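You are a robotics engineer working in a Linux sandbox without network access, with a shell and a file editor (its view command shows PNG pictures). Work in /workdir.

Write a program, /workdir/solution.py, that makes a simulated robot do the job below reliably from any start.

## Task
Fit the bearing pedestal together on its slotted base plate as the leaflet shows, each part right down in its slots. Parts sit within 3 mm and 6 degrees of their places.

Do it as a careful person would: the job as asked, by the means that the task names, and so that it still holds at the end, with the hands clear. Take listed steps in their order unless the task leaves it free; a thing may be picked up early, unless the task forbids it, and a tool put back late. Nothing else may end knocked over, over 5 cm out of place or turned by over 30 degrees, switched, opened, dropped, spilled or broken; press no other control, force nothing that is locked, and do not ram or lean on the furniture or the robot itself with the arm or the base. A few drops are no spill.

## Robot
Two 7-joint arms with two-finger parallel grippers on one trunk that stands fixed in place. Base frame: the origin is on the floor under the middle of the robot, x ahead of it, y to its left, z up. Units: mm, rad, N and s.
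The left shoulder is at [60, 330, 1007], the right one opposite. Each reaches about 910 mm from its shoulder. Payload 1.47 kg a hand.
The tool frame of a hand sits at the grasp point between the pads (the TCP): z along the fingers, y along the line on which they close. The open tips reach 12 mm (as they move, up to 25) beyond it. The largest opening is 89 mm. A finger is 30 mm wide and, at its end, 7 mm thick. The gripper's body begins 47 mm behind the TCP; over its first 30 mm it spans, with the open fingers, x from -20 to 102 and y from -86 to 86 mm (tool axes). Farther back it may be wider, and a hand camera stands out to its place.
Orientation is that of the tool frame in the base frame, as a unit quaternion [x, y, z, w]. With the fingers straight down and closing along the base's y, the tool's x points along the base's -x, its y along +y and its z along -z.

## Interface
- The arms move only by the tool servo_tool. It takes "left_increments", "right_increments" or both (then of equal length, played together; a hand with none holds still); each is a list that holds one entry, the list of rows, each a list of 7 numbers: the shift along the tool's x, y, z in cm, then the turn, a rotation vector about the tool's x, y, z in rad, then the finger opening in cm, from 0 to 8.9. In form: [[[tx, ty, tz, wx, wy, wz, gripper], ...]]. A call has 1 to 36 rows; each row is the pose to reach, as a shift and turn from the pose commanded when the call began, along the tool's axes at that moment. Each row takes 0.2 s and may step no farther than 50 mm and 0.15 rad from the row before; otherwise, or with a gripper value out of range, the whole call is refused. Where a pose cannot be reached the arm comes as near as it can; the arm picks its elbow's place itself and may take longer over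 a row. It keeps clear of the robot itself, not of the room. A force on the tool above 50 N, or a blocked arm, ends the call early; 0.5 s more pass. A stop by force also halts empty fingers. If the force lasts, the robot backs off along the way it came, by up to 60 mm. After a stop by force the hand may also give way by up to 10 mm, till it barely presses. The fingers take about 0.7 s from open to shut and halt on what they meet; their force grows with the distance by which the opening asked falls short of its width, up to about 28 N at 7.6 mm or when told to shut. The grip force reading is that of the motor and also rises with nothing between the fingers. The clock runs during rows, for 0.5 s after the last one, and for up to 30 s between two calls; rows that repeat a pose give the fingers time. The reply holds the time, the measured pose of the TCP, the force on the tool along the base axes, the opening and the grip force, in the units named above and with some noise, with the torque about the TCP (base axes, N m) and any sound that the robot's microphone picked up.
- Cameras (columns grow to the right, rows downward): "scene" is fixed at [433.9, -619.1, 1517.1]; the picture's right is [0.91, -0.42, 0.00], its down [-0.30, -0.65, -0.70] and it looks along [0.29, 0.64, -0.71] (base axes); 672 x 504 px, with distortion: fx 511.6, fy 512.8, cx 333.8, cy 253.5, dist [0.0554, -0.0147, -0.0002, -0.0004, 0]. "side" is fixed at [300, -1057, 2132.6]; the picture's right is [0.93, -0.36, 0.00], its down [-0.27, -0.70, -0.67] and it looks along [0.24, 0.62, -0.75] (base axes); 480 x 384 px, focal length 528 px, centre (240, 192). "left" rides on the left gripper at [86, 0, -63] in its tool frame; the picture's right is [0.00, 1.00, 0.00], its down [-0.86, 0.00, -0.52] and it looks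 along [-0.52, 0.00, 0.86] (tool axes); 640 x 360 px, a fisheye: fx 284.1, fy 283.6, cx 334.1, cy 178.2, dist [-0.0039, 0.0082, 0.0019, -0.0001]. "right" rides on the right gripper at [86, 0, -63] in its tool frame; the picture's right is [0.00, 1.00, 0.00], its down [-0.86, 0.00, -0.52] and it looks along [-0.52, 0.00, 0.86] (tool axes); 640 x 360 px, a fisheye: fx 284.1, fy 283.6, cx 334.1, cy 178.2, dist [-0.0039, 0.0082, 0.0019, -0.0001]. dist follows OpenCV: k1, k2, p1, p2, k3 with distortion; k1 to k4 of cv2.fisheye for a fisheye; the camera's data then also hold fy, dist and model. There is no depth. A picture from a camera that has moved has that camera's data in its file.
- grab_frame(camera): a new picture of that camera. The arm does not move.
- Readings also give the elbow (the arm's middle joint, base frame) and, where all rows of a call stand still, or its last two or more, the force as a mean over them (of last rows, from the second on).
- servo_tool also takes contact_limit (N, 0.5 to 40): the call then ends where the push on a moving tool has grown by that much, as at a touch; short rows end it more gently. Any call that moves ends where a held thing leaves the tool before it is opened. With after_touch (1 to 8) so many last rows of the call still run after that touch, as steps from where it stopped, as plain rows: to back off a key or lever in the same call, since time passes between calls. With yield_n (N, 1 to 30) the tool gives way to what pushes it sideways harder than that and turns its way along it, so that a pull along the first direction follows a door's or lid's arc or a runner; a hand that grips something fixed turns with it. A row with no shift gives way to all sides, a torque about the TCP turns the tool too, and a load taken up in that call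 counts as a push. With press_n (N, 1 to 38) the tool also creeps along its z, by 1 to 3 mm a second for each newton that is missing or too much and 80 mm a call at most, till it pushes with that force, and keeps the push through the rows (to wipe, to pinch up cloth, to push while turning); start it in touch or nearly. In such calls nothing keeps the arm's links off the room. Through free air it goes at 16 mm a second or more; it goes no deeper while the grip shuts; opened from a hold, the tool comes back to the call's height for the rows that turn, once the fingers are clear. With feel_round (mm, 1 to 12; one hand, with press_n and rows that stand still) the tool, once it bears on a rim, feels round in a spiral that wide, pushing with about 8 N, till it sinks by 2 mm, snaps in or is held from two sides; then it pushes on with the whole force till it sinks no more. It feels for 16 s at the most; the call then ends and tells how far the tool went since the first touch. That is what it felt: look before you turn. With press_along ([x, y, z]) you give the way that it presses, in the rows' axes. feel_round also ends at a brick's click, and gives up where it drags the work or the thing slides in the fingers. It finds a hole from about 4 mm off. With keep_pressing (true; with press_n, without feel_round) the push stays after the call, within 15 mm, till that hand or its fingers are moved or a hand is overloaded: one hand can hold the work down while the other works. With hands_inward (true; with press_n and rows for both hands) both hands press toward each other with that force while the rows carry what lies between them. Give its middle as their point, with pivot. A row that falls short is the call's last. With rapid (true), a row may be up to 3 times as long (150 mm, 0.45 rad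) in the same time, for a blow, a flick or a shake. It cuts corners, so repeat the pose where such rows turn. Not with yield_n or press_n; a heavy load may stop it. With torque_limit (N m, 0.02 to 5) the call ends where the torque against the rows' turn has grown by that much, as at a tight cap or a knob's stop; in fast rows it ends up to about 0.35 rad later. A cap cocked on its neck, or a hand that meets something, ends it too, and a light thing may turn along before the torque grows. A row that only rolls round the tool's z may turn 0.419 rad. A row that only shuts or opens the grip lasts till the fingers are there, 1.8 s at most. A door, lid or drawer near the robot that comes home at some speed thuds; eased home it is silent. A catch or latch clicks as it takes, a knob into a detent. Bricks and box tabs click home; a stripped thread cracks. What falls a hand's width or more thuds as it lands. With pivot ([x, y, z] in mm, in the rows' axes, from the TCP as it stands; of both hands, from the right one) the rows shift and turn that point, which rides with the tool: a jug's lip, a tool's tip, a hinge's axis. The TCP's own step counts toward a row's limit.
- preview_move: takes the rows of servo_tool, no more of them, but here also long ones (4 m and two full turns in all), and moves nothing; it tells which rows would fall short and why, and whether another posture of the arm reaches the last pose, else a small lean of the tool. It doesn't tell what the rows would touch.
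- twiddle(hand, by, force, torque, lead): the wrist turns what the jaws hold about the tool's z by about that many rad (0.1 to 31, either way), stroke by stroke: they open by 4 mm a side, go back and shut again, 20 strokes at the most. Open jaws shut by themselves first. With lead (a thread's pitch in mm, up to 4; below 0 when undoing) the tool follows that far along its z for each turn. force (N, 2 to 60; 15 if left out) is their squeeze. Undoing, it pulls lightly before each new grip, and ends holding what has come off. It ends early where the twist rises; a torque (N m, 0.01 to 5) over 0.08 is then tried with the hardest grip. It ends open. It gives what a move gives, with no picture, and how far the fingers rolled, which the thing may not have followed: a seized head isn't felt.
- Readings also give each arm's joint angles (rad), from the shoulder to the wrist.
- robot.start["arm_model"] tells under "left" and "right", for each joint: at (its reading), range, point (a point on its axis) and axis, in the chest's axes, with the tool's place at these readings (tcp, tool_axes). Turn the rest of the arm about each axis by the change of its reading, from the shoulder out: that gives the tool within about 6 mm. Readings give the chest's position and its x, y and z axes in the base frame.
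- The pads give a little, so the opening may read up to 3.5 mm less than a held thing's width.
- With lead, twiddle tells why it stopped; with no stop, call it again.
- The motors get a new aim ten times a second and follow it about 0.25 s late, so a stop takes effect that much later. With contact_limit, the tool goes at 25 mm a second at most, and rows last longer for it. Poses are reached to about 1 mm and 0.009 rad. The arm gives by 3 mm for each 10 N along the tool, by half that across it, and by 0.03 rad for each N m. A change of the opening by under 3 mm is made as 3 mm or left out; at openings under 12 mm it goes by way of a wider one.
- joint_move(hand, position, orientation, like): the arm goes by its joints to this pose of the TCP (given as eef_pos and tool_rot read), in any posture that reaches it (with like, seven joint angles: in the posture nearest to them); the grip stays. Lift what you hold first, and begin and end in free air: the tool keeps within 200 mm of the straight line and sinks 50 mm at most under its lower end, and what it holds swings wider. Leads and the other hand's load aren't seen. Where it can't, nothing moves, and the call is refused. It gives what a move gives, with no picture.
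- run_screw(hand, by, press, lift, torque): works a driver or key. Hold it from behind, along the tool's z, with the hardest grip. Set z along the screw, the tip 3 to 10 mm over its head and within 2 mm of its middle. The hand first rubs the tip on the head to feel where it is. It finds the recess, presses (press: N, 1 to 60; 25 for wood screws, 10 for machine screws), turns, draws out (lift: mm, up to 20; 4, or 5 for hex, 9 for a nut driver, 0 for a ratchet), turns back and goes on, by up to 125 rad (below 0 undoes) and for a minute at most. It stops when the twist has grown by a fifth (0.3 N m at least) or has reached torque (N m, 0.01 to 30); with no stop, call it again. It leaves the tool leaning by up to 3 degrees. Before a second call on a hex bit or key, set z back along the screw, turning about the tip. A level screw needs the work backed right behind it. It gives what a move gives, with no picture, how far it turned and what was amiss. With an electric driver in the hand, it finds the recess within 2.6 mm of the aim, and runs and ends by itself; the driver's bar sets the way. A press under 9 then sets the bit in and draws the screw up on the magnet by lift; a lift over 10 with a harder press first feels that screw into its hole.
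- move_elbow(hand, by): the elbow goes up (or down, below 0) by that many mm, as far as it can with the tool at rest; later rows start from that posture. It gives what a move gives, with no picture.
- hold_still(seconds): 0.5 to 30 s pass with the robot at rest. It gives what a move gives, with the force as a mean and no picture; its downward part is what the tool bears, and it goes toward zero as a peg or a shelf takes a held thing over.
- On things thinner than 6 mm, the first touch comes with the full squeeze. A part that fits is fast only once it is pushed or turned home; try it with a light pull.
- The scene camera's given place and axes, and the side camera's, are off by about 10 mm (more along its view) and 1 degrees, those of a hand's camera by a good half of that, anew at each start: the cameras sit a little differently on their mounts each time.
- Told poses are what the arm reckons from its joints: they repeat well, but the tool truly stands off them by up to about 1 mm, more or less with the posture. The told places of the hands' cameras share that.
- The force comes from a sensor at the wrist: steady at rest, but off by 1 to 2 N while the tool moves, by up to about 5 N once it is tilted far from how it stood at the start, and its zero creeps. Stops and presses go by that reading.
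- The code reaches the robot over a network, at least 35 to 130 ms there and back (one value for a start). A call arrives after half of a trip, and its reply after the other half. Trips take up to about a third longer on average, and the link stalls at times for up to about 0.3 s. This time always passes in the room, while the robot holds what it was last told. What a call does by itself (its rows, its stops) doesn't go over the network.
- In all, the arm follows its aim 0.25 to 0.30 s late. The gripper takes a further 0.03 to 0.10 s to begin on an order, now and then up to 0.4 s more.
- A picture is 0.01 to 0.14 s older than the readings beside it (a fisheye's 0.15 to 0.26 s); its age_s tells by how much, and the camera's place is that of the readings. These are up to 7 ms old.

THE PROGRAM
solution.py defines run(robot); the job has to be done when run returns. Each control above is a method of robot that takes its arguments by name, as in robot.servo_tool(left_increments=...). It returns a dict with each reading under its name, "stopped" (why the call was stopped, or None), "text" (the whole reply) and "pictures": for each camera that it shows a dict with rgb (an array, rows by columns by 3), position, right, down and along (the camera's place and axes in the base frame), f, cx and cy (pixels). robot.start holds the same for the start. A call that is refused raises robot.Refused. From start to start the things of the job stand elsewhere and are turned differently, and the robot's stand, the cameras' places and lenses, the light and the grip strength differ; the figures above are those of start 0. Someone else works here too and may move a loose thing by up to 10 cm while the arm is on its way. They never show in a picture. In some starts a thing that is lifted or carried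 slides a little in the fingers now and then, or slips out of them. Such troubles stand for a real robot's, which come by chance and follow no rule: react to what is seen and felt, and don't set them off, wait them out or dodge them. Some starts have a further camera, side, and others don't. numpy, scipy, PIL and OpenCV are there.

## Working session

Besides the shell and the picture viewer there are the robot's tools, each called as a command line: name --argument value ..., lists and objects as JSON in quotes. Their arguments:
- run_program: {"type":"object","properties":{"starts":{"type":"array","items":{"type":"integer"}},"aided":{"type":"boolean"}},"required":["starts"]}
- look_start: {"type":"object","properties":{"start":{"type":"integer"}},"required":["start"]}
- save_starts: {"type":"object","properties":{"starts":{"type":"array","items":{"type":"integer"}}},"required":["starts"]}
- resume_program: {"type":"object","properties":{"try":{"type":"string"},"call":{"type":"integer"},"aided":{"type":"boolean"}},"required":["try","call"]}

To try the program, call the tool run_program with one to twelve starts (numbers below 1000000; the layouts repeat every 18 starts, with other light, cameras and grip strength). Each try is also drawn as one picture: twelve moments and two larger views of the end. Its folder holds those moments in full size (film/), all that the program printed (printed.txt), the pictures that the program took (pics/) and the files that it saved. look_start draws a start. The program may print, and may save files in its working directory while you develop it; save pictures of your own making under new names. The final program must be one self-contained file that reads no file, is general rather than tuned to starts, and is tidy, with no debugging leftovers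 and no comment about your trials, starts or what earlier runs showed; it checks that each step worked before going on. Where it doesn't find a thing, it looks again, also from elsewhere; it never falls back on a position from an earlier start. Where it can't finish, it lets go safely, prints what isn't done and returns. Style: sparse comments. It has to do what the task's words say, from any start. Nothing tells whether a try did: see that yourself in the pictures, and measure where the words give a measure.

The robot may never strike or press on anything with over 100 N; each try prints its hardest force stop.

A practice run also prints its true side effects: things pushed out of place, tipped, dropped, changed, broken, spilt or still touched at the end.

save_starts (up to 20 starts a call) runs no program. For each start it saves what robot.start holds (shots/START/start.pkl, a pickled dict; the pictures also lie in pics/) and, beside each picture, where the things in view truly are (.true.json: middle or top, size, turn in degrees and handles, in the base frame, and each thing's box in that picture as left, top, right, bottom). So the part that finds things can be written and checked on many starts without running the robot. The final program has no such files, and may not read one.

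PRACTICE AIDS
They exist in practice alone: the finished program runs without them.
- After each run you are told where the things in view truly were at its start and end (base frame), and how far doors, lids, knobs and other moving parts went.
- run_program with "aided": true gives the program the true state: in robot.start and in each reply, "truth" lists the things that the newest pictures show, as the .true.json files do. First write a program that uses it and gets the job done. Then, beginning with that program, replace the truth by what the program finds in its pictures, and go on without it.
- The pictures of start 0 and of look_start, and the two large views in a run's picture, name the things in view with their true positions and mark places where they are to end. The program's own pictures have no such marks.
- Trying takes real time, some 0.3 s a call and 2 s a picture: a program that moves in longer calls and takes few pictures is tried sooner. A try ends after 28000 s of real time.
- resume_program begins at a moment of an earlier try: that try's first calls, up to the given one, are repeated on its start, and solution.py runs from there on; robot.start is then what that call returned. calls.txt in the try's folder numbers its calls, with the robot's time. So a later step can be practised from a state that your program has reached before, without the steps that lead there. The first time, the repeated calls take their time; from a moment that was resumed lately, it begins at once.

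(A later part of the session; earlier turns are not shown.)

```bash
cd /workdir; cut -c1-210 runs/016_start16/log.txt | head -150; tail -1 runs/016_start16/log.txt
```

```text
[33] calibrate -> left 4 [ 1.4  -1.77  2.3  -0.39  0.13 -0.05]
[67] calibrate -> right 4 [ 0.89  1.78 -1.28  0.36 -0.43 -0.08]
[67] review -> 
      leaflet [844.9  30.9 740.7] yaw 2.5 up [-0.  0.] 
      base plate [591.8  36.7 748.1] yaw 97.0 up [0.1 0. ] 
      large board [645.4 329.5 757.8] yaw -99.1 up [-0.2  0. ] 
      small board [ 637.8 -242.3  757. ] yaw -96.1 up [-0.2 -0. ] 
      top plate [427.9 337.5 758.2] yaw 75.2 up [ -0.  -19.8] 
      plate rest [488.  292.3 756.8] yaw 88.1 up [-0. -0.] 
      boss [426.3  42.9 747.5] yaw -0.0 up [-0.  0.] 
      boss [497.4  35.8 747.3] yaw 0.0 up [-0.1  0. ]
[67] park boss
[67] take_hold left boss [497.4  35.8 747.3] yaw 0.0 up [-0.1  0. ] grasp [ 0.   0.  28.4] 0.00 goal [460. -40. 747.] yaw -90.0 up [0. 0.]
[74]     locate boss 0.97 64 [ 0.42  0.03  0.25 -0.05 -0.1   0.  ]
[77] take_hold -> True 25.50 [ 0.1  -0.11  0.23 -0.1   0.11 -0.06] [0.1 0.  0.2]
[84]     held 0.80 44 [-0.3   0.22  0.08 -0.02 -0.19  0.  ]
[88] take_hold left web [702.6 320.3 757.8] yaw -99.1 up [-0.2  0. ] grasp [ 0.    0.   53.89] 0.00 goal [610.7  39.  748.1] yaw -83.0 up [-0.1 -0. ]
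[93]     locate large board 0.86 747 [-0.35  0.44  0.3  -0.09 -0.12 -0.03]
[96] take_hold -> True 4.70 [-0.16 -0.08 -0.53 -0.1  -0.1  -0.07] [ 0.4 -0.8  0. ]
[98] seat left web [ -0. -19.  -0.] yaw 180.0 up [0. 0.]
[102]     held 0.66 92 [ 0.02  0.26 -0.27 -0.06 -0.28 -0.19]
[102]     locate base plate 0.82 419 [-0.05 -0.16 -0.06 -0.01  0.04 -0.06]
[106]     held 0.72 92 [ 0.3  -0.05 -0.32  0.04 -0.03 -0.02]
[106]     locate base plate 0.83 308 [-0.18 -0.21  0.15 -0.   -0.01 -0.04]
[107]     above [ 0.14 -0.14  9.83]
[108]     touch [ 0.3   0.03 -0.47] [-0.6  0.5 -1.6]
[109]     pressed [ 0.37  0.35 -0.47] [-3.8  2.3  5.6]
[113]     locate base plate 0.82 541 [-0.01 -0.06 -0.24  0.06  0.02 -0.06]
[113]     inspect 0.86 197 [ 0.1  -0.05 -0.93 -0.01  0.06 -0.09]
[113] take_hold left web [653.8 328.5 758.1] yaw -99.2 up [-0.1 -0.1] grasp [ 0.    0.   53.89] 0.00 goal [573.4  34.2 748. ] yaw -83.1 up [-0.1 -0. ]
[118]     locate large board 0.87 557 [ 0.02 -0.05  0.09  0.08  0.03 -0.  ]
[121] take_hold -> True 4.70 [-0.01 -0.08  0.11 -0.09  0.   -0.07] [ 0.7 -0.1 -0.4]
[123] seat left web [-0. 19.  0.] yaw 180.0 up [-0. -0.]
[127]     held 0.71 91 [ 0.19  0.29 -0.2  -0.07 -0.01 -0.2 ]
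[127]     locate base plate 0.75 631 [ 0.04  0.12 -0.04  0.08 -0.    0.03]
[131]     held 0.78 92 [ 0.32  0.01 -0.48  0.01 -0.16 -0.03]
[131]     locate base plate 0.72 357 [-0.2  -0.37  0.44  0.03 -0.03 -0.01]
[132]     above [-0.22 -0.52  9.59]
[133]     touch [ 0.36 -0.06 -1.01] [-0.4 -0.3 -2.4]
[134]     pressed [ 0.4   0.19 -1.01] [-4.   2.1  5.9]
[138]     locate base plate 0.78 645 [ 0.09  0.26 -0.16 -0.08 -0.   -0.07]
[138]     inspect 0.83 202 [ 0.1  -0.08 -1.41 -0.02 -0.15 -0.04]
[138] take_hold right gusset [ 675.5 -266.4  756.9] yaw -6.1 up [-0.   0.2] grasp [ 2.    0.   37.89] 0.00 goal [634.8  17.3 748.1] yaw 6.8 up [-0.1  0.1]
[145]     locate small board 0.90 751 [ 0.56 -0.7   0.08  0.1   0.05 -0.15]
[148] take_hold -> True 4.70 [-0.   -0.7  -0.39 -0.11 -0.24 -0.04] [-0.1  0.  -0.3]
[150] seat right gusset [-24. -40.  -0.] yaw -90.0 up [-0.  0.]
[154]     held 0.77 26 [-0.14 -0.21  0.14  0.01 -0.1  -0.03]
[154]     locate base plate 0.69 935 [ 0.83 -0.74 -0.91 -0.02 -0.08  0.2 ]
[158]     held 1.00 26 [ 0.01 -0.03  0.09 -0.01  0.02 -0.  ]
[158]     locate base plate 0.81 478 [-0.49  0.29  0.06 -0.05 -0.01  0.06]
[159]     above [-0.05 -0.   10.05]
[160]     touch [ 0.05 -0.03  5.25] [-0.2  0.1 -1. ]
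[161]   !! servo_tool stopped in row 2 (right hand): it sank and bears again, or is held from two sides; the commanded pose is now the measured one []
[161]     felt [-1.87 -2.05 -0.11] time: 300.7
left_eef_pos: [379.9, 540.4, 1029.5]
left_tool_rot: [0.149, 0.989, 0.0, 0.001]
left_wrist_force: [-0.2, 0.0, -0.3]
left_mean force: [-0.19, -0.01, -0.23]
left_moment: [0.0, -0.04, 0.0]
lef
[162]     pressed [-1.46 -2.   -0.21] [-5.1 -3.7 10. ]
[166]     locate base plate 0.72 790 [-1.34  0.94 -0.14 -0.02 -0.02 -0.68]
[166]     inspect 0.91 56 [-1.24 -0.3  -4.71 -0.25 -0.85 -0.27]
[166] take_hold right gusset [ 668.1 -326.7  756.7] yaw -6.3 up [0.1 0.3] grasp [ 2.    0.   37.89] 0.00 goal [549.5  54.7 747.3] yaw -173.6 up [ 0.  -0.2]
[172]     locate small board 0.90 680 [-0.13  0.06 -0.08  0.13 -0.02 -0.07]
[175] take_hold -> True 4.70 [-0.23 -0.33  0.23  0.12  0.22  0.03] [-0.1  0.1 -0.2]
[177] seat right gusset [24. 40.  0.] yaw 90.0 up [-0. -0.]
[181]     held 0.73 26 [-0.01 -0.19 -0.01  0.01  0.03 -0.02]
[181]     locate base plate 0.71 911 [ 0.35 -0.   -0.3  -0.02 -0.05 -0.03]
[184]     held 0.92 26 [-0.2  -0.1   0.13  0.01 -0.07 -0.01]
[184]     locate base plate 0.75 481 [-0.25  0.25  0.26  0.01 -0.01  0.03]
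[185]     above [-0.36  0.28  9.72]
[186]     touch [-0.78 -0.04 -0.18] [0.7 0.1 0.1]
[187]     pressed [-1.13 -0.2  -0.19] [-3.8 -3.4  9.6]
[191]     locate base plate 0.74 789 [ 0.32 -0.1  -0.13 -0.05 -0.    0.04]
[191]     inspect 0.93 56 [-2.16 -0.1  -5.94 -0.08 -0.57 -0.06]
[191] take_hold right gusset [ 595.2 -258.1  756.7] yaw 173.7 up [-0.2 -0.2] grasp [ 2.    0.   37.89] 0.00 goal [554.7   7.4 746.9] yaw -173.6 up [-0.1 -0.3]
[197]     locate small board 0.86 672 [ 0.46  0.32  0.04  0.08 -0.01  0.11]
[200] take_hold -> True 4.70 [ 0.06 -0.31  0.1  -0.02  0.07 -0.08] [ 0.   0.4 -0.2]
[202] seat right gusset [-24.  40.   0.] yaw 90.0 up [-0. -0.]
[206]     held 0.94 54 [ 0.31  0.27  0.21 -0.03  0.32 -0.03]
[206]     locate base plate 0.74 1042 [-0.52 -0.31  0.28 -0.06  0.04 -0.08]
[210]     held 0.00 0 [0. 0. 0. 0. 0. 0.]
[210]     locate base plate 0.77 715 [-0.31  0.26  0.2  -0.07  0.03 -0.02]
[211]     above [-0.35  0.17 10.1 ]
[212]     touch [-0.24  0.08  5.1 ] [-0.4  0.5 -0.6]
[213]   !! servo_tool stopped in row 2 (right hand): it sank and bears again, or is held from two sides; the commanded pose is now the measured one []
[213]     felt [0.26 0.37 0.14] time: 394.2
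left_eef_pos: [380.0, 539.9, 1029.5]
left_tool_rot: [0.15, 0.989, 0.0, 0.001]
left_wrist_force: [-0.4, 0.1, 0.0]
left_mean force: [-0.52, 0.05, 0.03]
left_moment: [-0.01, -0.06, 0.0]
left_
[214]     pressed [ 0.15  0.3  -0.17] [-3.3 -3.   9.7]
[218]     locate base plate 0.72 946 [-0.03  0.15 -0.25 -0.    0.01  0.1 ]
[218]     inspect 0.25 12 [ 2.05 -0.16  5.32  0.1  -0.24 -0.08]
[218] take_hold right gusset [ 589.  -318.3  756.5] yaw 173.8 up [-0.3 -0.2] grasp [ 2.    0.   37.89] 0.00 goal [628.8  63.2 747.5] yaw 6.4 up [0.2 0.2]
[224]     locate small board 0.88 557 [ 0.06 -0.08  0.08  0.05 -0.04  0.08]
[227] take_hold -> True 4.70 [-0.46 -0.22  0.34 -0.06  0.   -0.15] [0.2 0.  0. ]
[229] seat right gusset [ 24. -40.   0.] yaw -90.0 up [0. 0.]
[233]     held 0.94 54 [ 0.09  0.27 -0.05 -0.05  0.04 -0.03]
[233]     locate base plate 0.76 1091 [ 0.77 -0.33 -0.67  0.07  0.   -0.02]
[237]     held 0.00 0 [0. 0. 0. 0. 0. 0.]
[237]     locate base plate 0.82 762 [-0.25  0.2   0.34  0.02 -0.06  0.01]
[238]     above [-0.18 -0.06  9.99]
[239]     touch [ 0.2  -0.15 -0.51] [0.5 0.2 1.1]
[240]     pressed [ 0.23 -0.06 -0.61] [-3.9 -2.9 10.1]
[244]     locate base plate 0.76 987 [-0.04 -0.07 -0.14 -0.08  0.06 -0.01]
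[244]     inspect 0.00 0 [ 1.  0. -1.  0.  0.  0.]
[244] take_hold right rib [ 647.2 -151.7  757.4] yaw -6.2 up [0.3 0.2] grasp [ 0.    0.   59.89] 0.00 goal [584.  105.  747.1] yaw 6.4 up [0.2 0.2]
[249]     locate small board 0.94 501 [-0.27 -0.69 -0.75 -0.02 -0.08 -0.06]
[252] take_hold -> True 4.70 [ 0.09 -0.25  0.42 -0.15 -0.13  0.03] [ 0.4  0.3 -0.3]
[254] seat right rib [70.  0.  0.] yaw -90.0 up [0. 0.]
[258]     held 0.88 78 [ 0.09 -0.22  0.15  0.13 -0.28  0.01]
[258]     locate base plate 0.75 1177 [-0.02  0.27 -0.08  0.01  0.05  0.01]
[261]     held 0.94 78 [ 0.06  0.01  0.03  0.02 -0.07  0.02]
[261]     locate base plate 0.77 1086 [-0.06 -0.02 -0.04 -0.05 -0.03 -0.  ]
[262]     above [ 0.24 -0.03 62.85]
[263]     touch [-0.44 -0.58  0.25] [ 0.  -0.1 -2.7]
[264]     pressed [-0.25 -0.48 -0.15] [-6.7 -5.2  7.6]
[268]     locate base plate 0.77 1114 [-0.23 -0.11 -0.    0.1   0.02 -0.06]
[268]     inspect 0.96 102 [ 0.84  0.05  0.55  0.05 -0.89 -0.  ]
[268] take_hold right rib [ 641.  -203.1  756.4] yaw -6.2 up [0.3 0.1] grasp [ 0.    0.   59.89] 0.00 goal [599.5 -34.5 746.5] yaw 6.4 up [0.1 0.2]
[273]     locate small board 0.99 297 [ 0.14 -0.08  0.32 -0.02  0.05  0.1 ]
[276] take_hold -> True 4.70 [-0.01 -0.36  0.26  0.02 -0.15 -0.06] [ 0.5  0.4 -0.4]
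[278] seat right rib [-70.   0.   0.] yaw -90.0 up [0. 0.]
[282]     held 0.87 78 [ 0.08 -0.23  0.13  0.12 -0.07 -0.01]
[282]     locate base plate 0.77 1263 [ 0.31 -0.07  0.47 -0.06 -0.01  0.09]
[286]     held 0.90 77 [ 0.1   0.    0.05  0.04 -0.08  0.02]
[286]     locate base plate 0.79 1153 [-0.06 -0.08 -0.05  0.02 -0.02  0.04]
[287]     above [ 0.75  0.12 63.45]
[288]     touch [-0.   -0.52 28.75] [ 0.2 -0.1 -3. ]
[289]   !! servo_tool stopped in row 2 (right hand): it sank and bears again, or is held from two sides; the commanded pose is now the measured one []
[289]     felt [-0.26 -0.71  0.35] time: 518.1
left_eef_pos: [380.1, 540.0, 1029.0]
left_tool_rot: [0.15, 0.989, 0.0, 0.001]
left_wrist_force: [-0.5, 0.0, -0.1]
left_mean force: [-0.66, 0.1, -0.01]
left_moment: [0.02, -0.07, 0.0]
left_
[290]     pressed [ 0.17 -0.65  0.35] [-5.1 -3.   6.9]
[294]     locate base plate 0.81 1176 [-0.44  0.02  0.04  0.01 -0.03 -0.  ]
[294]     inspect 0.93 102 [ 1.92  0.01  1.84 -0.05 -0.75 -0.08]
[294] take_hold left lug [607.2 417.  758.3] yaw -9.2 up [0.  0.1] grasp [ 0.    0.   45.89] 0.00 goal [605.  -80.3 746.7] yaw -173.5 up [-0.1 -0.2]
[301]     locate large board 0.85 327 [ 0.86 -1.08 -0.04  0.05 -0.11 -0.12]
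[304] take_hold -> True 4.70 [-0.45 -0.28  0.04  0.07 -0.07  0.23] [-0.7  0.2  0.1]
[306] seat left lug [-116.    0.    0.] yaw 90.0 up [-0. -0.]
[310]     held 0.98 46 [-0.16 -0.36 -0.01  0.02 -0.04 -0.04]
[310]     locate base plate 0.80 1487 [ 0.09  0.98  1.47  0.16  0.06 -0.08]
[427] real 1007.42 cpu 44.66
```

View /workdir/runs/016_start16/film.png

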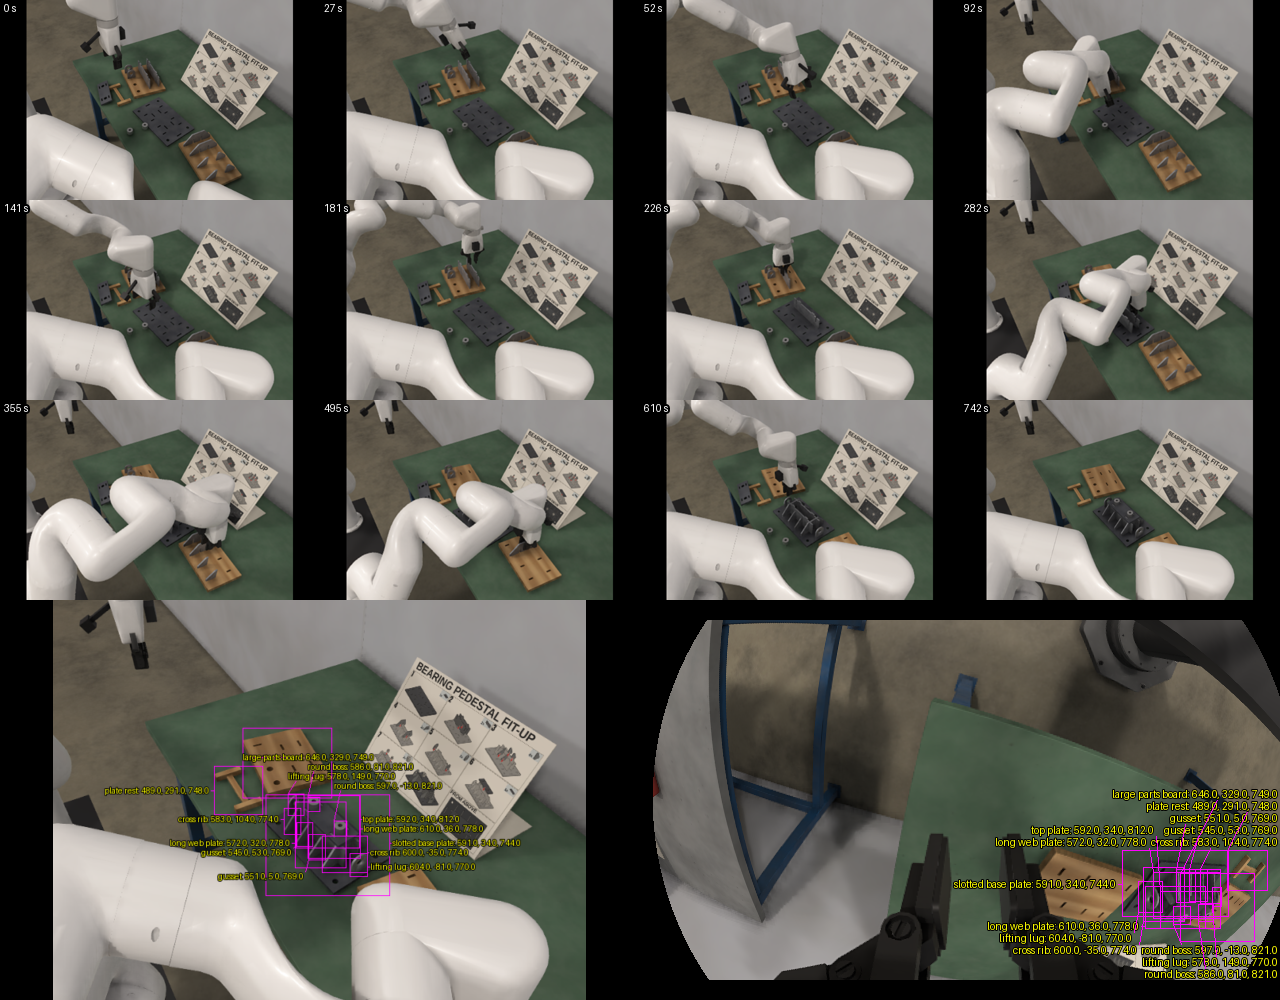

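```bash
cd /workdir; grep -v '^left_\|^lef' runs/016_start16/log.txt | cut -c1-170 | sed -n '/^\[310\]/,$p'; sed -n '86,116p' runs/016_start16/calls.txt | cut -c1-150; ls runs/016_start16; du -sh runs/016_start16
```

```text
[310]     held 0.98 46 [-0.16 -0.36 -0.01  0.02 -0.04 -0.04]
[310]     locate base plate 0.80 1487 [ 0.09  0.98  1.47  0.16  0.06 -0.08]
[314]     held 0.98 44 [-0.13 -0.06 -0.11 -0.   -0.04 -0.  ]
[314]     locate base plate 0.78 854 [-0.02 -0.38  0.23 -0.   -0.   -0.03]
[315]     above [ 0.49 -0.16 10.05]
[316]     touch [-0.58  0.08 -0.75] [ 0.5 -0.6  0.7]
[317]     pressed [-0.84  0.42 -0.75] [-4.   3.2  8.8]
[321]     locate base plate 0.80 1269 [-0.23  0.11  0.14 -0.03 -0.01 -0.01]
[321]     inspect 0.95 79 [-1.15  0.02 -3.5  -0.1  -0.55  0.13]
[321] take_hold left lug [598.2 367.1 758.1] yaw -9.3 up [ 0. -0.] grasp [ 0.    0.   45.89] 0.00 goal [578.3 149.9 749.4] yaw 6.4 up [0.  0.2]
[327]     locate large board 0.89 228 [-0.17  0.64  0.19 -0.03  0.02 -0.01]
[330] take_hold -> True 4.70 [-0.34  0.3   0.09 -0.15 -0.21  0.13] [-0.8 -0.3  0.2]
[332] seat left lug [116.   0.   0.] yaw -90.0 up [0. 0.]
[336]     held 0.91 44 [-0.36 -0.39  0.26  0.03 -0.16 -0.05]
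[336]     locate base plate 0.81 1574 [-0.49  0.89 -0.73 -0.05  0.14  0.11]
[340]     held 0.61 44 [ 0.06  0.01 -0.16 -0.01  0.04  0.  ]
[340]     locate base plate 0.76 853 [-0.42 -0.15  0.35  0.06  0.02  0.02]
[341]     above [-0.15  0.54  9.88]
[342]     touch [ 0.09  0.01 -0.22] [-0.6  0.3 -0.2]
[343]     pressed [ 0.15 -0.3  -0.22] [-5.9  1.9  9.1]
[347]     locate base plate 0.77 1328 [ 0.31  0.1  -0.42 -0.07 -0.04 -0.05]
[347]     inspect 0.55 78 [-2.2  -0.06 -3.64 -0.28 -0.89 -0.02]
[347] take_hold left top plate [427.9 337.5 758.2] yaw 75.2 up [ -0.  -19.8] grasp [ 0.   0.  15.6] 0.00 goal [590.4  33.9 816.2] yaw 96.4 up [ 0.1 -0.1]
[353]     locate top plate 0.83 348 [-1.63 -0.14 -1.51  0.1   0.08  0.02]
[356] take_hold -> True 58.00 [ 0.04  0.16  0.24 -0.27 -0.07  0.15] [-0.2  1.1  3.3]
[358] seat left top plate [ 0.  0. 68.] yaw 0.0 up [ 0. -0.]
[362]     held 0.76 305 [ 0.27 -0.25  1.14 -0.02 -0.16 -0.16]
[362]     locate base plate 0.82 222 [ 0.33 -0.68 -0.08  0.13  0.01 -0.06]
[366]     held 0.73 305 [ 0.01 -0.04 -0.    0.02 -0.04 -0.05]
[366]     locate base plate 0.83 347 [ 0.07 -0.1   0.31  0.01  0.05  0.04]
[367]     above [ 0.13 -0.21 10.09]
[368]     touch [-0.39 -0.09  0.49] [-0.5  0.3 -4.9]
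[369]     pressed [-0.57 -1.12  0.19] [-4.2  1.8  5.2]
[373]     locate base plate 0.82 1008 [-0.16 -0.03 -0.04  0.08 -0.01 -0.05]
[373]     inspect 0.82 310 [-0.53 -0.06 -0.3   0.22 -0.05  0.02]
[373] take_hold left boss [460.6 -40.7 747. ] yaw -90.0 up [0. 0.] grasp [ 0.   0.  28.4] 0.00 goal [586.2  81.  816.4] yaw 66.4 up [-0.1  0.1]
[379]     locate boss 0.82 66 [-0.19 -0.8   0.27 -0.09 -0.07  0.  ]
[382] take_hold -> True 26.00 [ 0.15  0.02  0.23  0.23 -0.11 -0.21] [-0.7 -0.1  0. ]
[384] seat left boss [47.  0. 68.] yaw -30.0 up [-0.  0.]
[388]     held 0.84 45 [ 0.33  0.22  0.31 -0.02 -0.05 -0.  ]
[388]     locate base plate 0.78 893 [ 0.31  0.7  -0.19  0.09 -0.06 -0.01]
[392]     held 0.89 45 [-0.1   0.06  0.09  0.   -0.03 -0.  ]
[392]     locate base plate 0.79 748 [ 0.12  0.08  0.1   0.12 -0.03 -0.03]
[393]     above [ 0.05  0.12 10.21]
[394]     touch [ 0.13 -0.34  0.41] [-0.7  0.1  0.1]
[395]     pressed [ 0.59 -1.15  0.32] [-3.8  1.7  9.2]
[399]     locate base plate 0.73 1023 [-0.04 -0.08  0.01 -0.05 -0.03 -0.01]
[399]     inspect 0.80 65 [-0.85 -0.03  1.3  -0.28  0.29 -0.  ]
[399] take_hold left boss [426.3  42.9 747.5] yaw -0.0 up [-0.  0.] grasp [ 0.   0.  28.4] 0.00 goal [596.  -12.2 816.2] yaw -113.7 up [ 0.  -0.3]
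[405]     locate boss 0.75 65 [ 0.71 -0.68  0.2  -0.01  0.14  0.  ]
[408] take_hold -> True 23.90 [-0.37  0.09 -0.16  0.13  0.21  0.02] [-0.8  0.2  0.1]
[410] seat left boss [-47.  -0.  68.] yaw 150.0 up [-0. -0.]
[414]     held 0.81 43 [ 0.25 -0.18  0.28  0.02  0.08 -0.  ]
[414]     locate base plate 0.78 1029 [-0.07 -0.37  0.29 -0.09 -0.08  0.04]
[418]     held 0.79 43 [ 0.05 -0.01  0.07 -0.    0.08 -0.  ]
[418]     locate base plate 0.79 945 [-0.25  0.19  0.   -0.01 -0.07  0.02]
[419]     above [-0.32  0.02  9.97]
[420]     touch [-0.07  0.65  0.67] [-1.   0.3  0.6]
[421]     pressed [-0.52  1.41  0.68] [-4.2  2.6  9.9]
[425]     locate base plate 0.79 1177 [ 0.36  0.04 -0.09  0.07  0.11  0.04]
[425]     inspect 0.85 66 [ 1.62  1.06  2.25  0.78 -1.14 -0.03]
[427] real 1007.42 cpu 44.66
86 172.4 s servo_tool
87 174.0 s servo_tool
88 176.0 s servo_tool
89 178.0 s servo_tool
90 180.2 s joint_move
91 181.5 s servo_tool
92 182.6 s hold_still
93 182.7 s grab_frame
94 183.8 s servo_tool
95 187.1 s servo_tool
96 188.9 s servo_tool
97 190.6 s servo_tool
98 192.4 s servo_tool
99 194.1 s joint_move
100 195.3 s servo_tool
101 196.4 s hold_still
102 196.5 s grab_frame
103 197.6 s servo_tool
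104 202.2 s servo_tool
105 203.3 s hold_still
106 203.4 s grab_frame
107 204.7 s servo_tool
108 206.7 s servo_tool
109 208.5 s servo_tool
110 211.0 s servo_tool
111 213.2 s servo_tool
112 214.3 s hold_still
113 214.4 s grab_frame
114 216.0 s servo_tool
115 217.7 s joint_move
116 218.9 s servo_tool
calls.txt
film
film.png
log.txt
pics
printed.txt
solution.py
views.pkl
71M	runs/016_start16
```

run_program --starts '[0,1,3,9,10,12,13,17]'

```text
start 0: the program ran to its end; ended at 460 s after 252 calls; force stops 0; side effects: bp web0 is still touched; picture: runs/017_start0/film.png
truly, at the start (base frame, mm): slotted base plate middle [665.0, 42.0, 744.0], turned 167.0 degrees; long web plate middle [803.0, 285.0, 788.0], turned -90.0 degrees; cross rib middle [702.0, -180.0, 784.0], turned -25.0 degrees; lifting lug middle [693.0, 365.0, 780.0], turned 0.0 degrees; round boss middle [864.0, 202.0, 752.0], turned 83.0 degrees; long web plate middle [753.0, 285.0, 788.0], turned -90.0 degrees; cross rib middle [680.0, -227.0, 784.0], turned -25.0 degrees; lifting lug middle [693.0, 315.0, 780.0], turned 0.0 degrees; round boss middle [696.0, 53.0, 760.0], turned 74.0 degrees; gusset middle [694.0, -300.0, 779.0], turned -25.0 degrees; gusset middle [668.0, -354.0, 779.0], turned -25.0 degrees; gusset middle [615.0, -263.0, 779.0], turned 155.0 degrees; gusset middle [590.0, -317.0, 779.0], turned 155.0 degrees; top plate middle [594.0, 125.0, 757.0], turned -117.0 degrees; small parts board middle [663.0, -263.0, 749.0], turned -115.0 degrees
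truly, at the end (base frame, mm): slotted base plate middle [588.0, 51.0, 744.0], turned 166.0 degrees; long web plate middle [502.0, 540.0, 1003.0], turned 163.0 degrees; cross rib middle [702.0, -180.0, 784.0], turned -25.0 degrees; lifting lug middle [653.0, 400.0, 780.0], turned -1.0 degrees; round boss middle [864.0, 202.0, 752.0], turned 83.0 degrees; long web plate middle [581.0, 33.0, 783.0], turned 167.0 degrees; cross rib middle [680.0, -227.0, 784.0], turned -25.0 degrees; lifting lug middle [652.0, 350.0, 780.0], turned -1.0 degrees; round boss middle [580.0, -101.0, 752.0], turned 14.0 degrees; gusset middle [694.0, -300.0, 779.0], turned -25.0 degrees; gusset middle [668.0, -354.0, 779.0], turned -25.0 degrees; gusset middle [615.0, -263.0, 779.0], turned 155.0 degrees; gusset middle [590.0, -317.0, 779.0], turned 155.0 degrees; top plate middle [620.0, 520.0, 744.0], turned 0.0 degrees; plate rest middle [583.0, 255.0, 748.0], turned -86.0 degrees; large parts board middle [703.0, 320.0, 749.0], turned -91.0 degrees
the base plate is not where it was; looking again
the base plate is not where it was; looking again
Not finished: the base plate is not where it was.

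start 1: the program ran to its end; ended at 232 s after 112 calls; force stops 0; side effects: none; picture: runs/017_start1/film.png
truly, at the start (base frame, mm): slotted base plate middle [596.0, 172.0, 744.0], turned -95.0 degrees; long web plate middle [716.0, 447.0, 788.0], turned -95.0 degrees; cross rib middle [689.0, -54.0, 784.0], turned -2.0 degrees; lifting lug middle [614.0, 537.0, 780.0], turned -5.0 degrees; round boss middle [745.0, 150.0, 752.0], turned 96.0 degrees; long web plate middle [666.0, 452.0, 788.0], turned -95.0 degrees; cross rib middle [687.0, -106.0, 784.0], turned -2.0 degrees; lifting lug middle [609.0, 487.0, 780.0], turned -5.0 degrees; round boss middle [627.0, 75.0, 760.0], turned 12.0 degrees; gusset middle [729.0, -167.0, 779.0], turned -2.0 degrees; gusset middle [727.0, -227.0, 779.0], turned -2.0 degrees; gusset middle [642.0, -165.0, 779.0], turned 178.0 degrees; gusset middle [641.0, -225.0, 779.0], turned 178.0 degrees; top plate middle [566.0, 278.0, 757.0], turned 90.0 degrees; plate rest middle [490.0, 415.0, 748.0], turned -90.0 degrees; large parts board middle [658.0, 453.0, 749.0], turned -95.0 degrees
truly, at the end (base frame, mm): slotted base plate middle [596.0, 172.0, 744.0], turned -95.0 degrees; long web plate middle [723.0, 446.0, 788.0], turned -95.0 degrees; cross rib middle [689.0, -54.0, 784.0], turned -2.0 degrees; lifting lug middle [614.0, 537.0, 780.0], turned -5.0 degrees; round boss middle [745.0, 150.0, 752.0], turned 96.0 degrees; long web plate middle [666.0, 452.0, 788.0], turned -95.0 degrees; cross rib middle [687.0, -106.0, 784.0], turned -2.0 degrees; lifting lug middle [609.0, 487.0, 780.0], turned -5.0 degrees; round boss middle [541.0, -79.0, 752.0], turned 126.0 degrees; gusset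 middle [729.0, -167.0, 779.0], turned -2.0 degrees; gusset middle [727.0, -227.0, 779.0], turned -2.0 degrees; gusset middle [642.0, -165.0, 779.0], turned 178.0 degrees; gusset middle [641.0, -225.0, 779.0], turned 178.0 degrees; top plate middle [672.0, 311.0, 788.0], turned 49.0 degrees; plate rest middle [490.0, 415.0, 748.0], turned -90.0 degrees; large parts board middle [658.0, 453.0, 749.0], turned -95.0 degrees
a top plate did not come down on the table; looking again
Not finished: a top plate slipped out of the fingers.

start 3: the program ran to its end; ended at 294 s after 146 calls; force stops 0; side effects: none; picture: runs/017_start3/film.png
truly, at the start (base frame, mm): slotted base plate middle [564.0, 142.0, 744.0], turned -98.0 degrees; long web plate middle [770.0, 449.0, 788.0], turned -80.0 degrees; cross rib middle [666.0, -95.0, 784.0], turned -1.0 degrees; lifting lug middle [649.0, 509.0, 780.0], turned 10.0 degrees; round boss middle [745.0, 102.0, 752.0], turned 23.0 degrees; long web plate middle [721.0, 440.0, 788.0], turned -80.0 degrees; cross rib middle [665.0, -147.0, 784.0], turned -1.0 degrees; lifting lug middle [657.0, 460.0, 780.0], turned 10.0 degrees; round boss middle [540.0, 205.0, 760.0], turned -36.0 degrees; gusset middle [708.0, -207.0, 779.0], turned -1.0 degrees; gusset middle [707.0, -267.0, 779.0], turned -1.0 degrees; gusset middle [621.0, -206.0, 779.0], turned 179.0 degrees; gusset middle [620.0, -266.0, 779.0], turned 179.0 degrees; top plate middle [463.0, 354.0, 755.0], turned 124.0 degrees; plate rest middle [510.0, 442.0, 748.0], turned -100.0 degrees
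truly, at the end (base frame, mm): slotted base plate middle [564.0, 142.0, 744.0], turned -98.0 degrees; long web plate middle [770.0, 449.0, 788.0], turned -80.0 degrees; cross rib middle [666.0, -95.0, 784.0], turned -1.0 degrees; lifting lug middle [649.0, 509.0, 780.0], turned 10.0 degrees; round boss middle [745.0, 102.0, 752.0], turned 23.0 degrees; long web plate middle [721.0, 440.0, 788.0], turned -80.0 degrees; cross rib middle [665.0, -147.0, 784.0], turned -1.0 degrees; lifting lug middle [657.0, 460.0, 780.0], turned 10.0 degrees; round boss middle [501.0, -80.0, 752.0], turned -155.0 degrees; gusset middle [708.0, -207.0, 779.0], turned -1.0 degrees; gusset middle [707.0, -267.0, 779.0], turned -1.0 degrees; gusset middle [621.0, -206.0, 779.0], turned 179.0 degrees; gusset middle [620.0, -266.0, 779.0], turned 179.0 degrees; top plate middle [463.0, 354.0, 755.0], turned 124.0 degrees; plate rest middle [510.0, 442.0, 748.0], turned -100.0 degrees; large parts board middle [713.0, 439.0, 749.0], turned -80.0 degrees
there is no way to set a top plate aside; looking again
there is no way to set a top plate aside; looking again
Not finished: there is no way to set a top plate aside.

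start 9: the program ran to its end; ended at 204 s after 94 calls; force stops 0; side effects: none; picture: runs/017_start9/film.png
truly, at the start (base frame, mm): slotted base plate middle [688.0, 111.0, 744.0], turned -171.0 degrees; long web plate middle [803.0, 435.0, 788.0], turned -90.0 degrees; cross rib middle [703.0, -49.0, 784.0], turned 2.0 degrees; lifting lug middle [693.0, 515.0, 780.0], turned 0.0 degrees; round boss middle [608.0, 206.0, 752.0], turned 6.0 degrees; long web plate middle [753.0, 435.0, 788.0], turned -90.0 degrees; cross rib middle [705.0, -101.0, 784.0], turned 2.0 degrees; lifting lug middle [693.0, 465.0, 780.0], turned 0.0 degrees; round boss middle [870.0, 475.0, 752.0], turned 169.0 degrees; gusset middle [751.0, -159.0, 779.0], turned 2.0 degrees; gusset middle [753.0, -219.0, 779.0], turned 2.0 degrees; gusset middle [664.0, -162.0, 779.0], turned -178.0 degrees; gusset middle [666.0, -222.0, 779.0], turned -178.0 degrees; top plate middle [588.0, 344.0, 758.0], turned 80.0 degrees; plate rest middle [565.0, 424.0, 748.0], turned -80.0 degrees
truly, at the end (base frame, mm): slotted base plate middle [688.0, 111.0, 744.0], turned -171.0 degrees; long web plate middle [803.0, 435.0, 788.0], turned -90.0 degrees; cross rib middle [703.0, -49.0, 784.0], turned 2.0 degrees; lifting lug middle [693.0, 515.0, 780.0], turned 0.0 degrees; round boss middle [608.0, 206.0, 752.0], turned 6.0 degrees; long web plate middle [753.0, 435.0, 788.0], turned -90.0 degrees; cross rib middle [705.0, -101.0, 784.0], turned 2.0 degrees; lifting lug middle [693.0, 465.0, 780.0], turned 0.0 degrees; round boss middle [870.0, 475.0, 752.0], turned 169.0 degrees; gusset middle [751.0, -159.0, 779.0], turned 2.0 degrees; gusset middle [753.0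, -219.0, 779.0], turned 2.0 degrees; gusset middle [664.0, -162.0, 779.0], turned -178.0 degrees; gusset middle [666.0, -222.0, 779.0], turned -178.0 degrees; top plate middle [588.0, 344.0, 758.0], turned 80.0 degrees; plate rest middle [565.0, 424.0, 748.0], turned -80.0 degrees
Not finished: a boss was not found.

start 10: the program ran to its end; ended at 1100 s after 599 calls; force stops 0; side effects: none; picture: runs/017_start10/film.png
truly, at the start (base frame, mm): slotted base plate middle [732.0, 159.0, 744.0], turned -170.0 degrees; long web plate middle [822.0, 435.0, 788.0], turned -75.0 degrees; cross rib middle [654.0, -45.0, 784.0], turned 20.0 degrees; lifting lug middle [695.0, 484.0, 780.0], turned 15.0 degrees; round boss middle [503.0, 296.0, 752.0], turned -56.0 degrees; long web plate middle [774.0, 422.0, 788.0], turned -75.0 degrees; cross rib middle [671.0, -94.0, 784.0], turned 20.0 degrees; lifting lug middle [708.0, 435.0, 780.0], turned 15.0 degrees; round boss middle [709.0, 167.0, 760.0], turned 34.0 degrees; gusset middle [733.0, -135.0, 779.0], turned 20.0 degrees; gusset middle [753.0, -192.0, 779.0], turned 20.0 degrees; gusset middle [651.0, -165.0, 779.0], turned -160.0 degrees; gusset middle [671.0, -221.0, 779.0], turned -160.0 degrees; top plate middle [588.0, 487.0, 760.0], turned -82.0 degrees; plate rest middle [583.0, 419.0, 748.0], turned -100.0 degrees
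truly, at the end (base frame, mm): slotted base plate middle [569.0, 69.0, 744.0], turned -170.0 degrees; long web plate middle [572.0, 51.0, 778.0], turned -170.0 degrees; cross rib middle [500.0, 57.0, 774.0], turned -80.0 degrees; lifting lug middle [455.0, 48.0, 770.0], turned -80.0 degrees; round boss middle [522.0, 61.0, 821.0], turned 78.0 degrees; long web plate middle [565.0, 88.0, 778.0], turned -170.0 degrees; cross rib middle [638.0, 82.0, 774.0], turned -80.0 degrees; lifting lug middle [683.0, 91.0, 770.0], turned 100.0 degrees; round boss middle [614.0, 78.0, 821.0], turned 35.0 degrees; gusset middle [553.0, 22.0, 769.0], turned -80.0 degrees; gusset middle [584.0, 117.0, 769.0], turned 100.0 degrees; gusset middle [537.0, 108.0, 769.0], turned 100.0 degrees; gusset middle [600.0, 31.0, 769.0], turned -80.0 degrees; top plate middle [568.0, 70.0, 812.0], turned 10.0 degrees; plate rest middle [563.0, 412.0, 748.0], turned -86.0 degrees

start 12: the program ran to its end; ended at 384 s after 180 calls; force stops 0; side effects: none; picture: runs/017_start12/film.png
truly, at the start (base frame, mm): slotted base plate middle [571.0, -11.0, 744.0], turned -17.0 degrees; long web plate middle [718.0, 290.0, 788.0], turned -76.0 degrees; cross rib middle [675.0, -231.0, 784.0], turned 8.0 degrees; lifting lug middle [592.0, 341.0, 780.0], turned 14.0 degrees; round boss middle [604.0, -75.0, 760.0], turned 84.0 degrees; long web plate middle [670.0, 278.0, 788.0], turned -76.0 degrees; cross rib middle [682.0, -282.0, 784.0], turned 8.0 degrees; lifting lug middle [604.0, 293.0, 780.0], turned 14.0 degrees; round boss middle [758.0, 22.0, 752.0], turned 81.0 degrees; gusset middle [733.0, -336.0, 779.0], turned 8.0 degrees; gusset middle [741.0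, -395.0, 779.0], turned 8.0 degrees; gusset middle [647.0, -348.0, 779.0], turned -172.0 degrees; gusset middle [655.0, -407.0, 779.0], turned -172.0 degrees; top plate middle [468.0, 212.0, 760.0], turned -84.0 degrees; small parts board middle [688.0, -322.0, 749.0], turned -82.0 degrees; plate rest middle [484.0, 280.0, 748.0], turned -111.0 degrees
truly, at the end (base frame, mm): slotted base plate middle [571.0, -11.0, 744.0], turned -17.0 degrees; long web plate middle [585.0, -43.0, 750.0], turned 177.0 degrees; cross rib middle [675.0, -231.0, 784.0], turned 8.0 degrees; lifting lug middle [592.0, 341.0, 780.0], turned 14.0 degrees; round boss middle [580.0, -159.0, 752.0], turned 53.0 degrees; long web plate middle [669.0, 278.0, 788.0], turned -76.0 degrees; cross rib middle [682.0, -282.0, 784.0], turned 8.0 degrees; lifting lug middle [604.0, 293.0, 780.0], turned 14.0 degrees; round boss middle [758.0, 22.0, 752.0], turned 81.0 degrees; gusset middle [733.0, -336.0, 779.0], turned 8.0 degrees; gusset middle [741.0, -395.0, 779.0], turned 8.0 degrees; gusset middle [647.0, -348.0, 779.0], turned -172.0 degrees; gusset middle [655.0, -407.0, 779.0], turned -172.0 degrees; top plate middle [468.0, 212.0, 760.0], turned -84.0 degrees; plate rest middle [484.0, 280.0, 748.0], turned -111.0 degrees
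a web slipped out of the fingers; looking again
Not finished: a web was not found.

start 13: the program ran to its end; ended at 928 s after 505 calls; force stops 0; side effects: none; picture: runs/017_start13/film.png
truly, at the start (base frame, mm): slotted base plate middle [640.0, 100.0, 744.0], turned 3.0 degrees; long web plate middle [765.0, 345.0, 788.0], turned -90.0 degrees; cross rib middle [613.0, -43.0, 784.0], turned 11.0 degrees; lifting lug middle [654.0, 425.0, 780.0], turned 0.0 degrees; round boss middle [691.0, 201.0, 752.0], turned -96.0 degrees; long web plate middle [715.0, 345.0, 788.0], turned -90.0 degrees; cross rib middle [623.0, -94.0, 784.0], turned 11.0 degrees; lifting lug middle [655.0, 375.0, 780.0], turned 0.0 degrees; round boss middle [739.0, 170.0, 760.0], turned -98.0 degrees; gusset middle [677.0, -145.0, 779.0], turned 11.0 degrees; gusset middle [689.0, -204.0, 779.0], turned 11.0 degrees; gusset middle [592.0, -162.0, 779.0], turned -169.0 degrees; gusset middle [603.0, -220.0, 779.0], turned -169.0 degrees; top plate middle [517.0, 248.0, 755.0], turned -115.0 degrees; small parts board middle [631.0, -134.0, 749.0], turned -79.0 degrees
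truly, at the end (base frame, mm): slotted base plate middle [559.0, 83.0, 744.0], turned 3.0 degrees; long web plate middle [558.0, 102.0, 778.0], turned -177.0 degrees; cross rib middle [489.0, 79.0, 774.0], turned 93.0 degrees; lifting lug middle [675.0, 89.0, 770.0], turned 92.0 degrees; round boss middle [513.0, 80.0, 821.0], turned 57.0 degrees; long web plate middle [560.0, 64.0, 778.0], turned 3.0 degrees; cross rib middle [629.0, 87.0, 774.0], turned -87.0 degrees; lifting lug middle [443.0, 77.0, 770.0], turned 93.0 degrees; round boss middle [606.0, 85.0, 821.0], turned 115.0 degrees; gusset middle [533.0, 125.0, 769.0], turned 93.0 degrees; gusset middle [585.0, 41.0, 769.0], turned -87.0 degrees; gusset middle [581.0, 128.0, 769.0], turned 93.0 degrees; gusset middle [537.0, 38.0, 769.0], turned -87.0 degrees; top plate middle [559.0, 83.0, 812.0], turned -177.0 degrees; plate rest middle [561.0, 291.0, 748.0], turned -90.0 degrees
there is no way to set a top plate aside; looking again

start 17: the program ran to its end; ended at 749 s after 406 calls; force stops 0; side effects: none; picture: runs/017_start17/film.png
truly, at the start (base frame, mm): slotted base plate middle [509.0, 54.0, 744.0], turned 13.0 degrees; long web plate middle [664.0, 386.0, 788.0], turned -100.0 degrees; cross rib middle [599.0, -150.0, 784.0], turned -25.0 degrees; lifting lug middle [570.0, 485.0, 780.0], turned -10.0 degrees; round boss middle [745.0, 360.0, 752.0], turned 149.0 degrees; long web plate middle [615.0, 395.0, 788.0], turned -100.0 degrees; cross rib middle [578.0, -197.0, 784.0], turned -25.0 degrees; lifting lug middle [561.0, 435.0, 780.0], turned -10.0 degrees; round boss middle [576.0, 234.0, 752.0], turned -136.0 degrees; gusset middle [592.0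, -270.0, 779.0], turned -25.0 degrees; gusset middle [567.0, -325.0, 779.0], turned -25.0 degrees; gusset middle [513.0, -234.0, 779.0], turned 155.0 degrees; gusset middle [488.0, -288.0, 779.0], turned 155.0 degrees; top plate middle [403.0, 386.0, 754.0], turned -113.0 degrees; small parts board middle [561.0, -234.0, 749.0], turned -115.0 degrees; plate rest middle [425.0, 313.0, 748.0], turned -117.0 degrees
truly, at the end (base frame, mm): slotted base plate middle [506.0, 54.0, 744.0], turned 12.0 degrees; long web plate middle [510.0, 35.0, 778.0], turned 12.0 degrees; cross rib middle [575.0, 69.0, 774.0], turned 102.0 degrees; lifting lug middle [393.0, 29.0, 770.0], turned -77.0 degrees; round boss middle [461.0, 44.0, 821.0], turned -169.0 degrees; long web plate middle [502.0, 73.0, 778.0], turned 12.0 degrees; cross rib middle [438.0, 39.0, 774.0], turned 102.0 degrees; lifting lug middle [620.0, 79.0, 770.0], turned 102.0 degrees; round boss middle [553.0, 64.0, 821.0], turned -153.0 degrees; gusset middle [521.0, 102.0, 769.0], turned 102.0 degrees; gusset middle [474.0, 91.0, 769.0], turned 102.0 degrees; gusset middle [539.0, 16.0, 769.0], turned -78.0 degrees; gusset middle [492.0, 6.0, 769.0], turned -77.0 degrees; top plate middle [506.0, 54.0, 812.0], turned 12.0 degrees; plate rest middle [426.0, 312.0, 748.0], turned -117.0 degrees; large parts board middle [606.0, 397.0, 749.0], turned -100.0 degrees
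```

```bash
cd /workdir; tail -n 200 /tmp/mon.txt | awk 'NR%12==0'; tail -qn1 runs/017_*/log.txt; for k in 0; do echo == $k; cut -c1-190 runs/017_start$k/log.txt | grep -v '^      ' ; done
```

```text
07:27:40 3984 2210 1679 13 4.20 3.36 1.58 3/167 3341 17
07:33:41 3984 1180 2764 13 0.35 1.29 1.20 1/146 3475 9
07:39:41 3984 979 3032 13 0.19 0.48 0.85 2/141 3582 7
07:45:41 3984 522 3512 13 0.05 0.17 0.58 2/130 3698 3
[252] real 642.33 cpu 51.17 MB 352
[112] real 348.29 cpu 44.28 MB 376
[599] real 1391.52 cpu 74.16 MB 343
[180] real 513.27 cpu 77.44 MB 348
[505] real 1234.51 cpu 65.37 MB 355
[406] real 1052.13 cpu 57.32 MB 363
[146] real 417.32 cpu 48.44 MB 362
[94] real 301.69 cpu 50.23 MB 343
== 0
[33] calibrate -> left 4 [-0.17 -5.76 11.13 -0.28  0.24  0.55]
[67] calibrate -> right 4 [ 0.81  2.07 -2.13 -0.33  0.   -0.05]
[67] review -> 
[67] park boss
[67] take_hold left boss [695.9  53.4 756.2] yaw -0.0 up [0.  0.1] grasp [ 0.   0.  28.4] 0.00 goal [ 580. -100.  747.] yaw -60.0 up [0. 0.]
[74]     locate boss 0.83 65 [-0.02 -0.23  0.19 -0.07 -0.   -0.  ]
[77] take_hold -> True 25.80 [-0.1   0.06  0.05 -0.05 -0.23  0.26] [-0.1  0.   0.3]
[84]     held 0.92 49 [ 0.15  0.    0.4   0.   -0.08 -0.  ]
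[86]   !! servo_tool stopped in row 13 (left hand): the force on the tool changed by as much as was asked; the commanded pose now lies on the row's line, as far along as the tool got []
[88] park top plate
[88] take_hold left top plate [594.5 125.8 762. ] yaw 62.7 up [2.9 1.4] grasp [ 0.  0. 14.] 0.00 goal [620. 520. 748.] yaw 180.0 up [0. 0.]
[94]     locate top plate 0.83 337 [-0.11 -0.01 -0.27  0.1  -0.16  0.03]
[97] take_hold -> True 58.10 [ 0.25  0.29 -0.   -0.15 -0.08  0.02] [ 0.1 -0.1  0.3]
[104]     held 0.81 277 [ 0.07  0.16  0.23  0.05  0.12 -0.09]
[106]   !! servo_tool stopped in row 12 (left hand): the force on the tool changed by as much as was asked; the commanded pose now lies on the row's line, as far along as the tool got []
[108] drag large board [-40.  35.   0.] [744.5 285.3 758. ] yaw -90.3 up [-0.1  0. ]
[108] take_hold left web [752.5 285.3 758. ] yaw -90.3 up [-0.1  0. ] grasp [ 0.    0.   53.89] 0.00 goal [712.5 320.3 758. ] yaw -90.3 up [-0.1  0. ]
[113]     locate large board 0.80 675 [-0.11 -0.02  1.02  0.01  0.06  0.  ]
[116] take_hold -> True 4.90 [-0.18 -0.33 -0.53  0.2  -0.12 -0.07] [0.7 0.  0.6]
[122]     locate large board 0.79 676 [ 1.14  0.27  1.18  0.45 -0.06 -0.33]
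[122] drag -> [703.4 320.  760.2] yaw -90.7 up [0.1 0.4]
[122] take_hold left web [711.4 319.9 760.3] yaw -90.7 up [0.1 0.4] grasp [ 0.    0.   53.89] 0.00 goal [660.9  23.9 749.2] yaw 167.2 up [-0.  -0.1]
[127]     locate large board 0.74 717 [-0.1   0.26  0.25  0.2   0.14  0.01]
[130] take_hold -> True 4.90 [ 0.66 -0.11 -0.24 -0.08 -0.   -0.08] [ 0.2 -1.7  0.5]
[132] seat left web [ 0. 19.  0.] yaw -0.0 up [ 0. -0.]
[136]     held 0.71 83 [ 0.34  0.14 -0.19  0.01  0.18 -0.03]
[136]     locate base plate 0.82 405 [ 0.09  0.17 -0.24 -0.02 -0.03 -0.03]
[139]     held 0.78 83 [ 0.14  0.03 -0.2   0.   -0.02 -0.  ]
[139]     locate base plate 0.86 324 [-0.1   0.05  0.24 -0.01 -0.01 -0.04]
[140]     above [ 0.1  -0.16  9.66]
[141]   !! servo_tool stopped in row 3 (left hand): the force on the tool changed by as much as was asked; the commanded pose now lies on the row's line, as far along as the tool got []
[141]     touch [0.16 0.06 6.66] [-1.   0.2 -3. ]
[142]     felt [0.81 0.25 0.86] stopped in row 2 (left hand): it sank and bears again, or is held from two sides; the commanded pose is now the measured one
[143]     pressed [0.49 0.29 0.76] [-2.9  1.2  3.5]
[147]     locate base plate 0.80 546 [ 0.04 -0.04 -0.05 -0.03 -0.02  0.01]
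[147]     inspect 196 [0.8  0.79 0.77 0.72 0.74 0.75 0.72 0.7  0.65 0.65]
[147] drag base plate [-85.  10.   0.] [665.1  42.3 749.2] yaw 167.1 up [ 0.1 -0.1]
[147] take_hold left web [660.8  23.8 749.1] yaw 167.1 up [ 0.1 -0.1] grasp [ 0.    0.   53.89] 0.00 goal [575.8  33.8 749.1] yaw 167.1 up [ 0.1 -0.1]
[150]     locate base plate 0.81 539 [ 0.25  0.44 -0.11  0.   -0.03 -0.03]
[153] take_hold -> True 4.90 [ 0.27 -0.26 -4.02  0.03  0.16  0.2 ] [0.3 0.1 0.3]
[159]     locate base plate 0.68 572 [-3.99  1.17  0.11 -0.21 -0.05 -0.88]
[159] drag -> [587.7  51.4 749.2] yaw 166.2 up [ 0.1 -0.2]
[159] take_hold left web [761.7 319.4 761.1] yaw -90.7 up [-0.1  0.6] grasp [ 0.    0.   53.89] 0.00 goal [592.2  69.9 749.2] yaw -13.8 up [-0.1  0.2]
[164]     locate large board 0.78 559 [ 0.6  -0.25 -0.21 -0.39 -0.09 -0.17]
[167] take_hold -> True 4.90 [ 0.06 -0.5  -0.   -0.06  0.01  0.25] [ 0.4 -0.1  0.5]
[169] seat left web [  0. -19.   0.] yaw 180.0 up [0. 0.]
[173]     held 0.67 84 [-0.12 -0.27 -0.26  0.07  0.12 -0.11]
[173]     locate base plate 0.62 615 [ 0.05  0.65  0.57 -0.37  0.13 -0.24]
[176]     held 0.85 84 [-0.2   0.01 -0.27  0.01  0.09  0.02]
[176]     locate base plate 0.46 365 [-0.18 -0.18 -0.48 -0.03 -0.04  0.22]
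[176] TROUBLE the base plate is not where it was
[204] review -> 
[204] seat left web [ -0. -19.   0.] yaw 180.0 up [-0.  0.]
[209]     held 0.77 84 [-0.11  0.12 -0.39 -0.04  0.32  0.03]
[209]     locate base plate 0.64 611 [-0.8   0.74  0.67 -0.33  0.06 -0.29]
[213]     held 0.83 86 [-0.5  -0.   -0.53 -0.01 -0.03 -0.13]
[213]     locate base plate 0.44 371 [-0.09  0.04 -0.83  0.08 -0.09  0.14]
[213] TROUBLE the base plate is not where it was
[241] review -> 
[241] seat left web [  0. -19.   0.] yaw 180.0 up [-0.  0.]
[246]     held 0.72 85 [-0.36  0.01 -0.17 -0.01 -0.1   0.09]
[246]     locate base plate 0.64 623 [-0.38  0.5   0.3  -0.33 -0.01 -0.32]
[250]     held 0.85 85 [-0.19  0.02 -0.15 -0.    0.09 -0.01]
[250]     locate base plate 0.43 369 [-0.5   0.41 -0.01  0.12 -0.08  0.1 ]
[250] TROUBLE the base plate is not where it was
[252] real 642.33 cpu 51.17 MB 352
```

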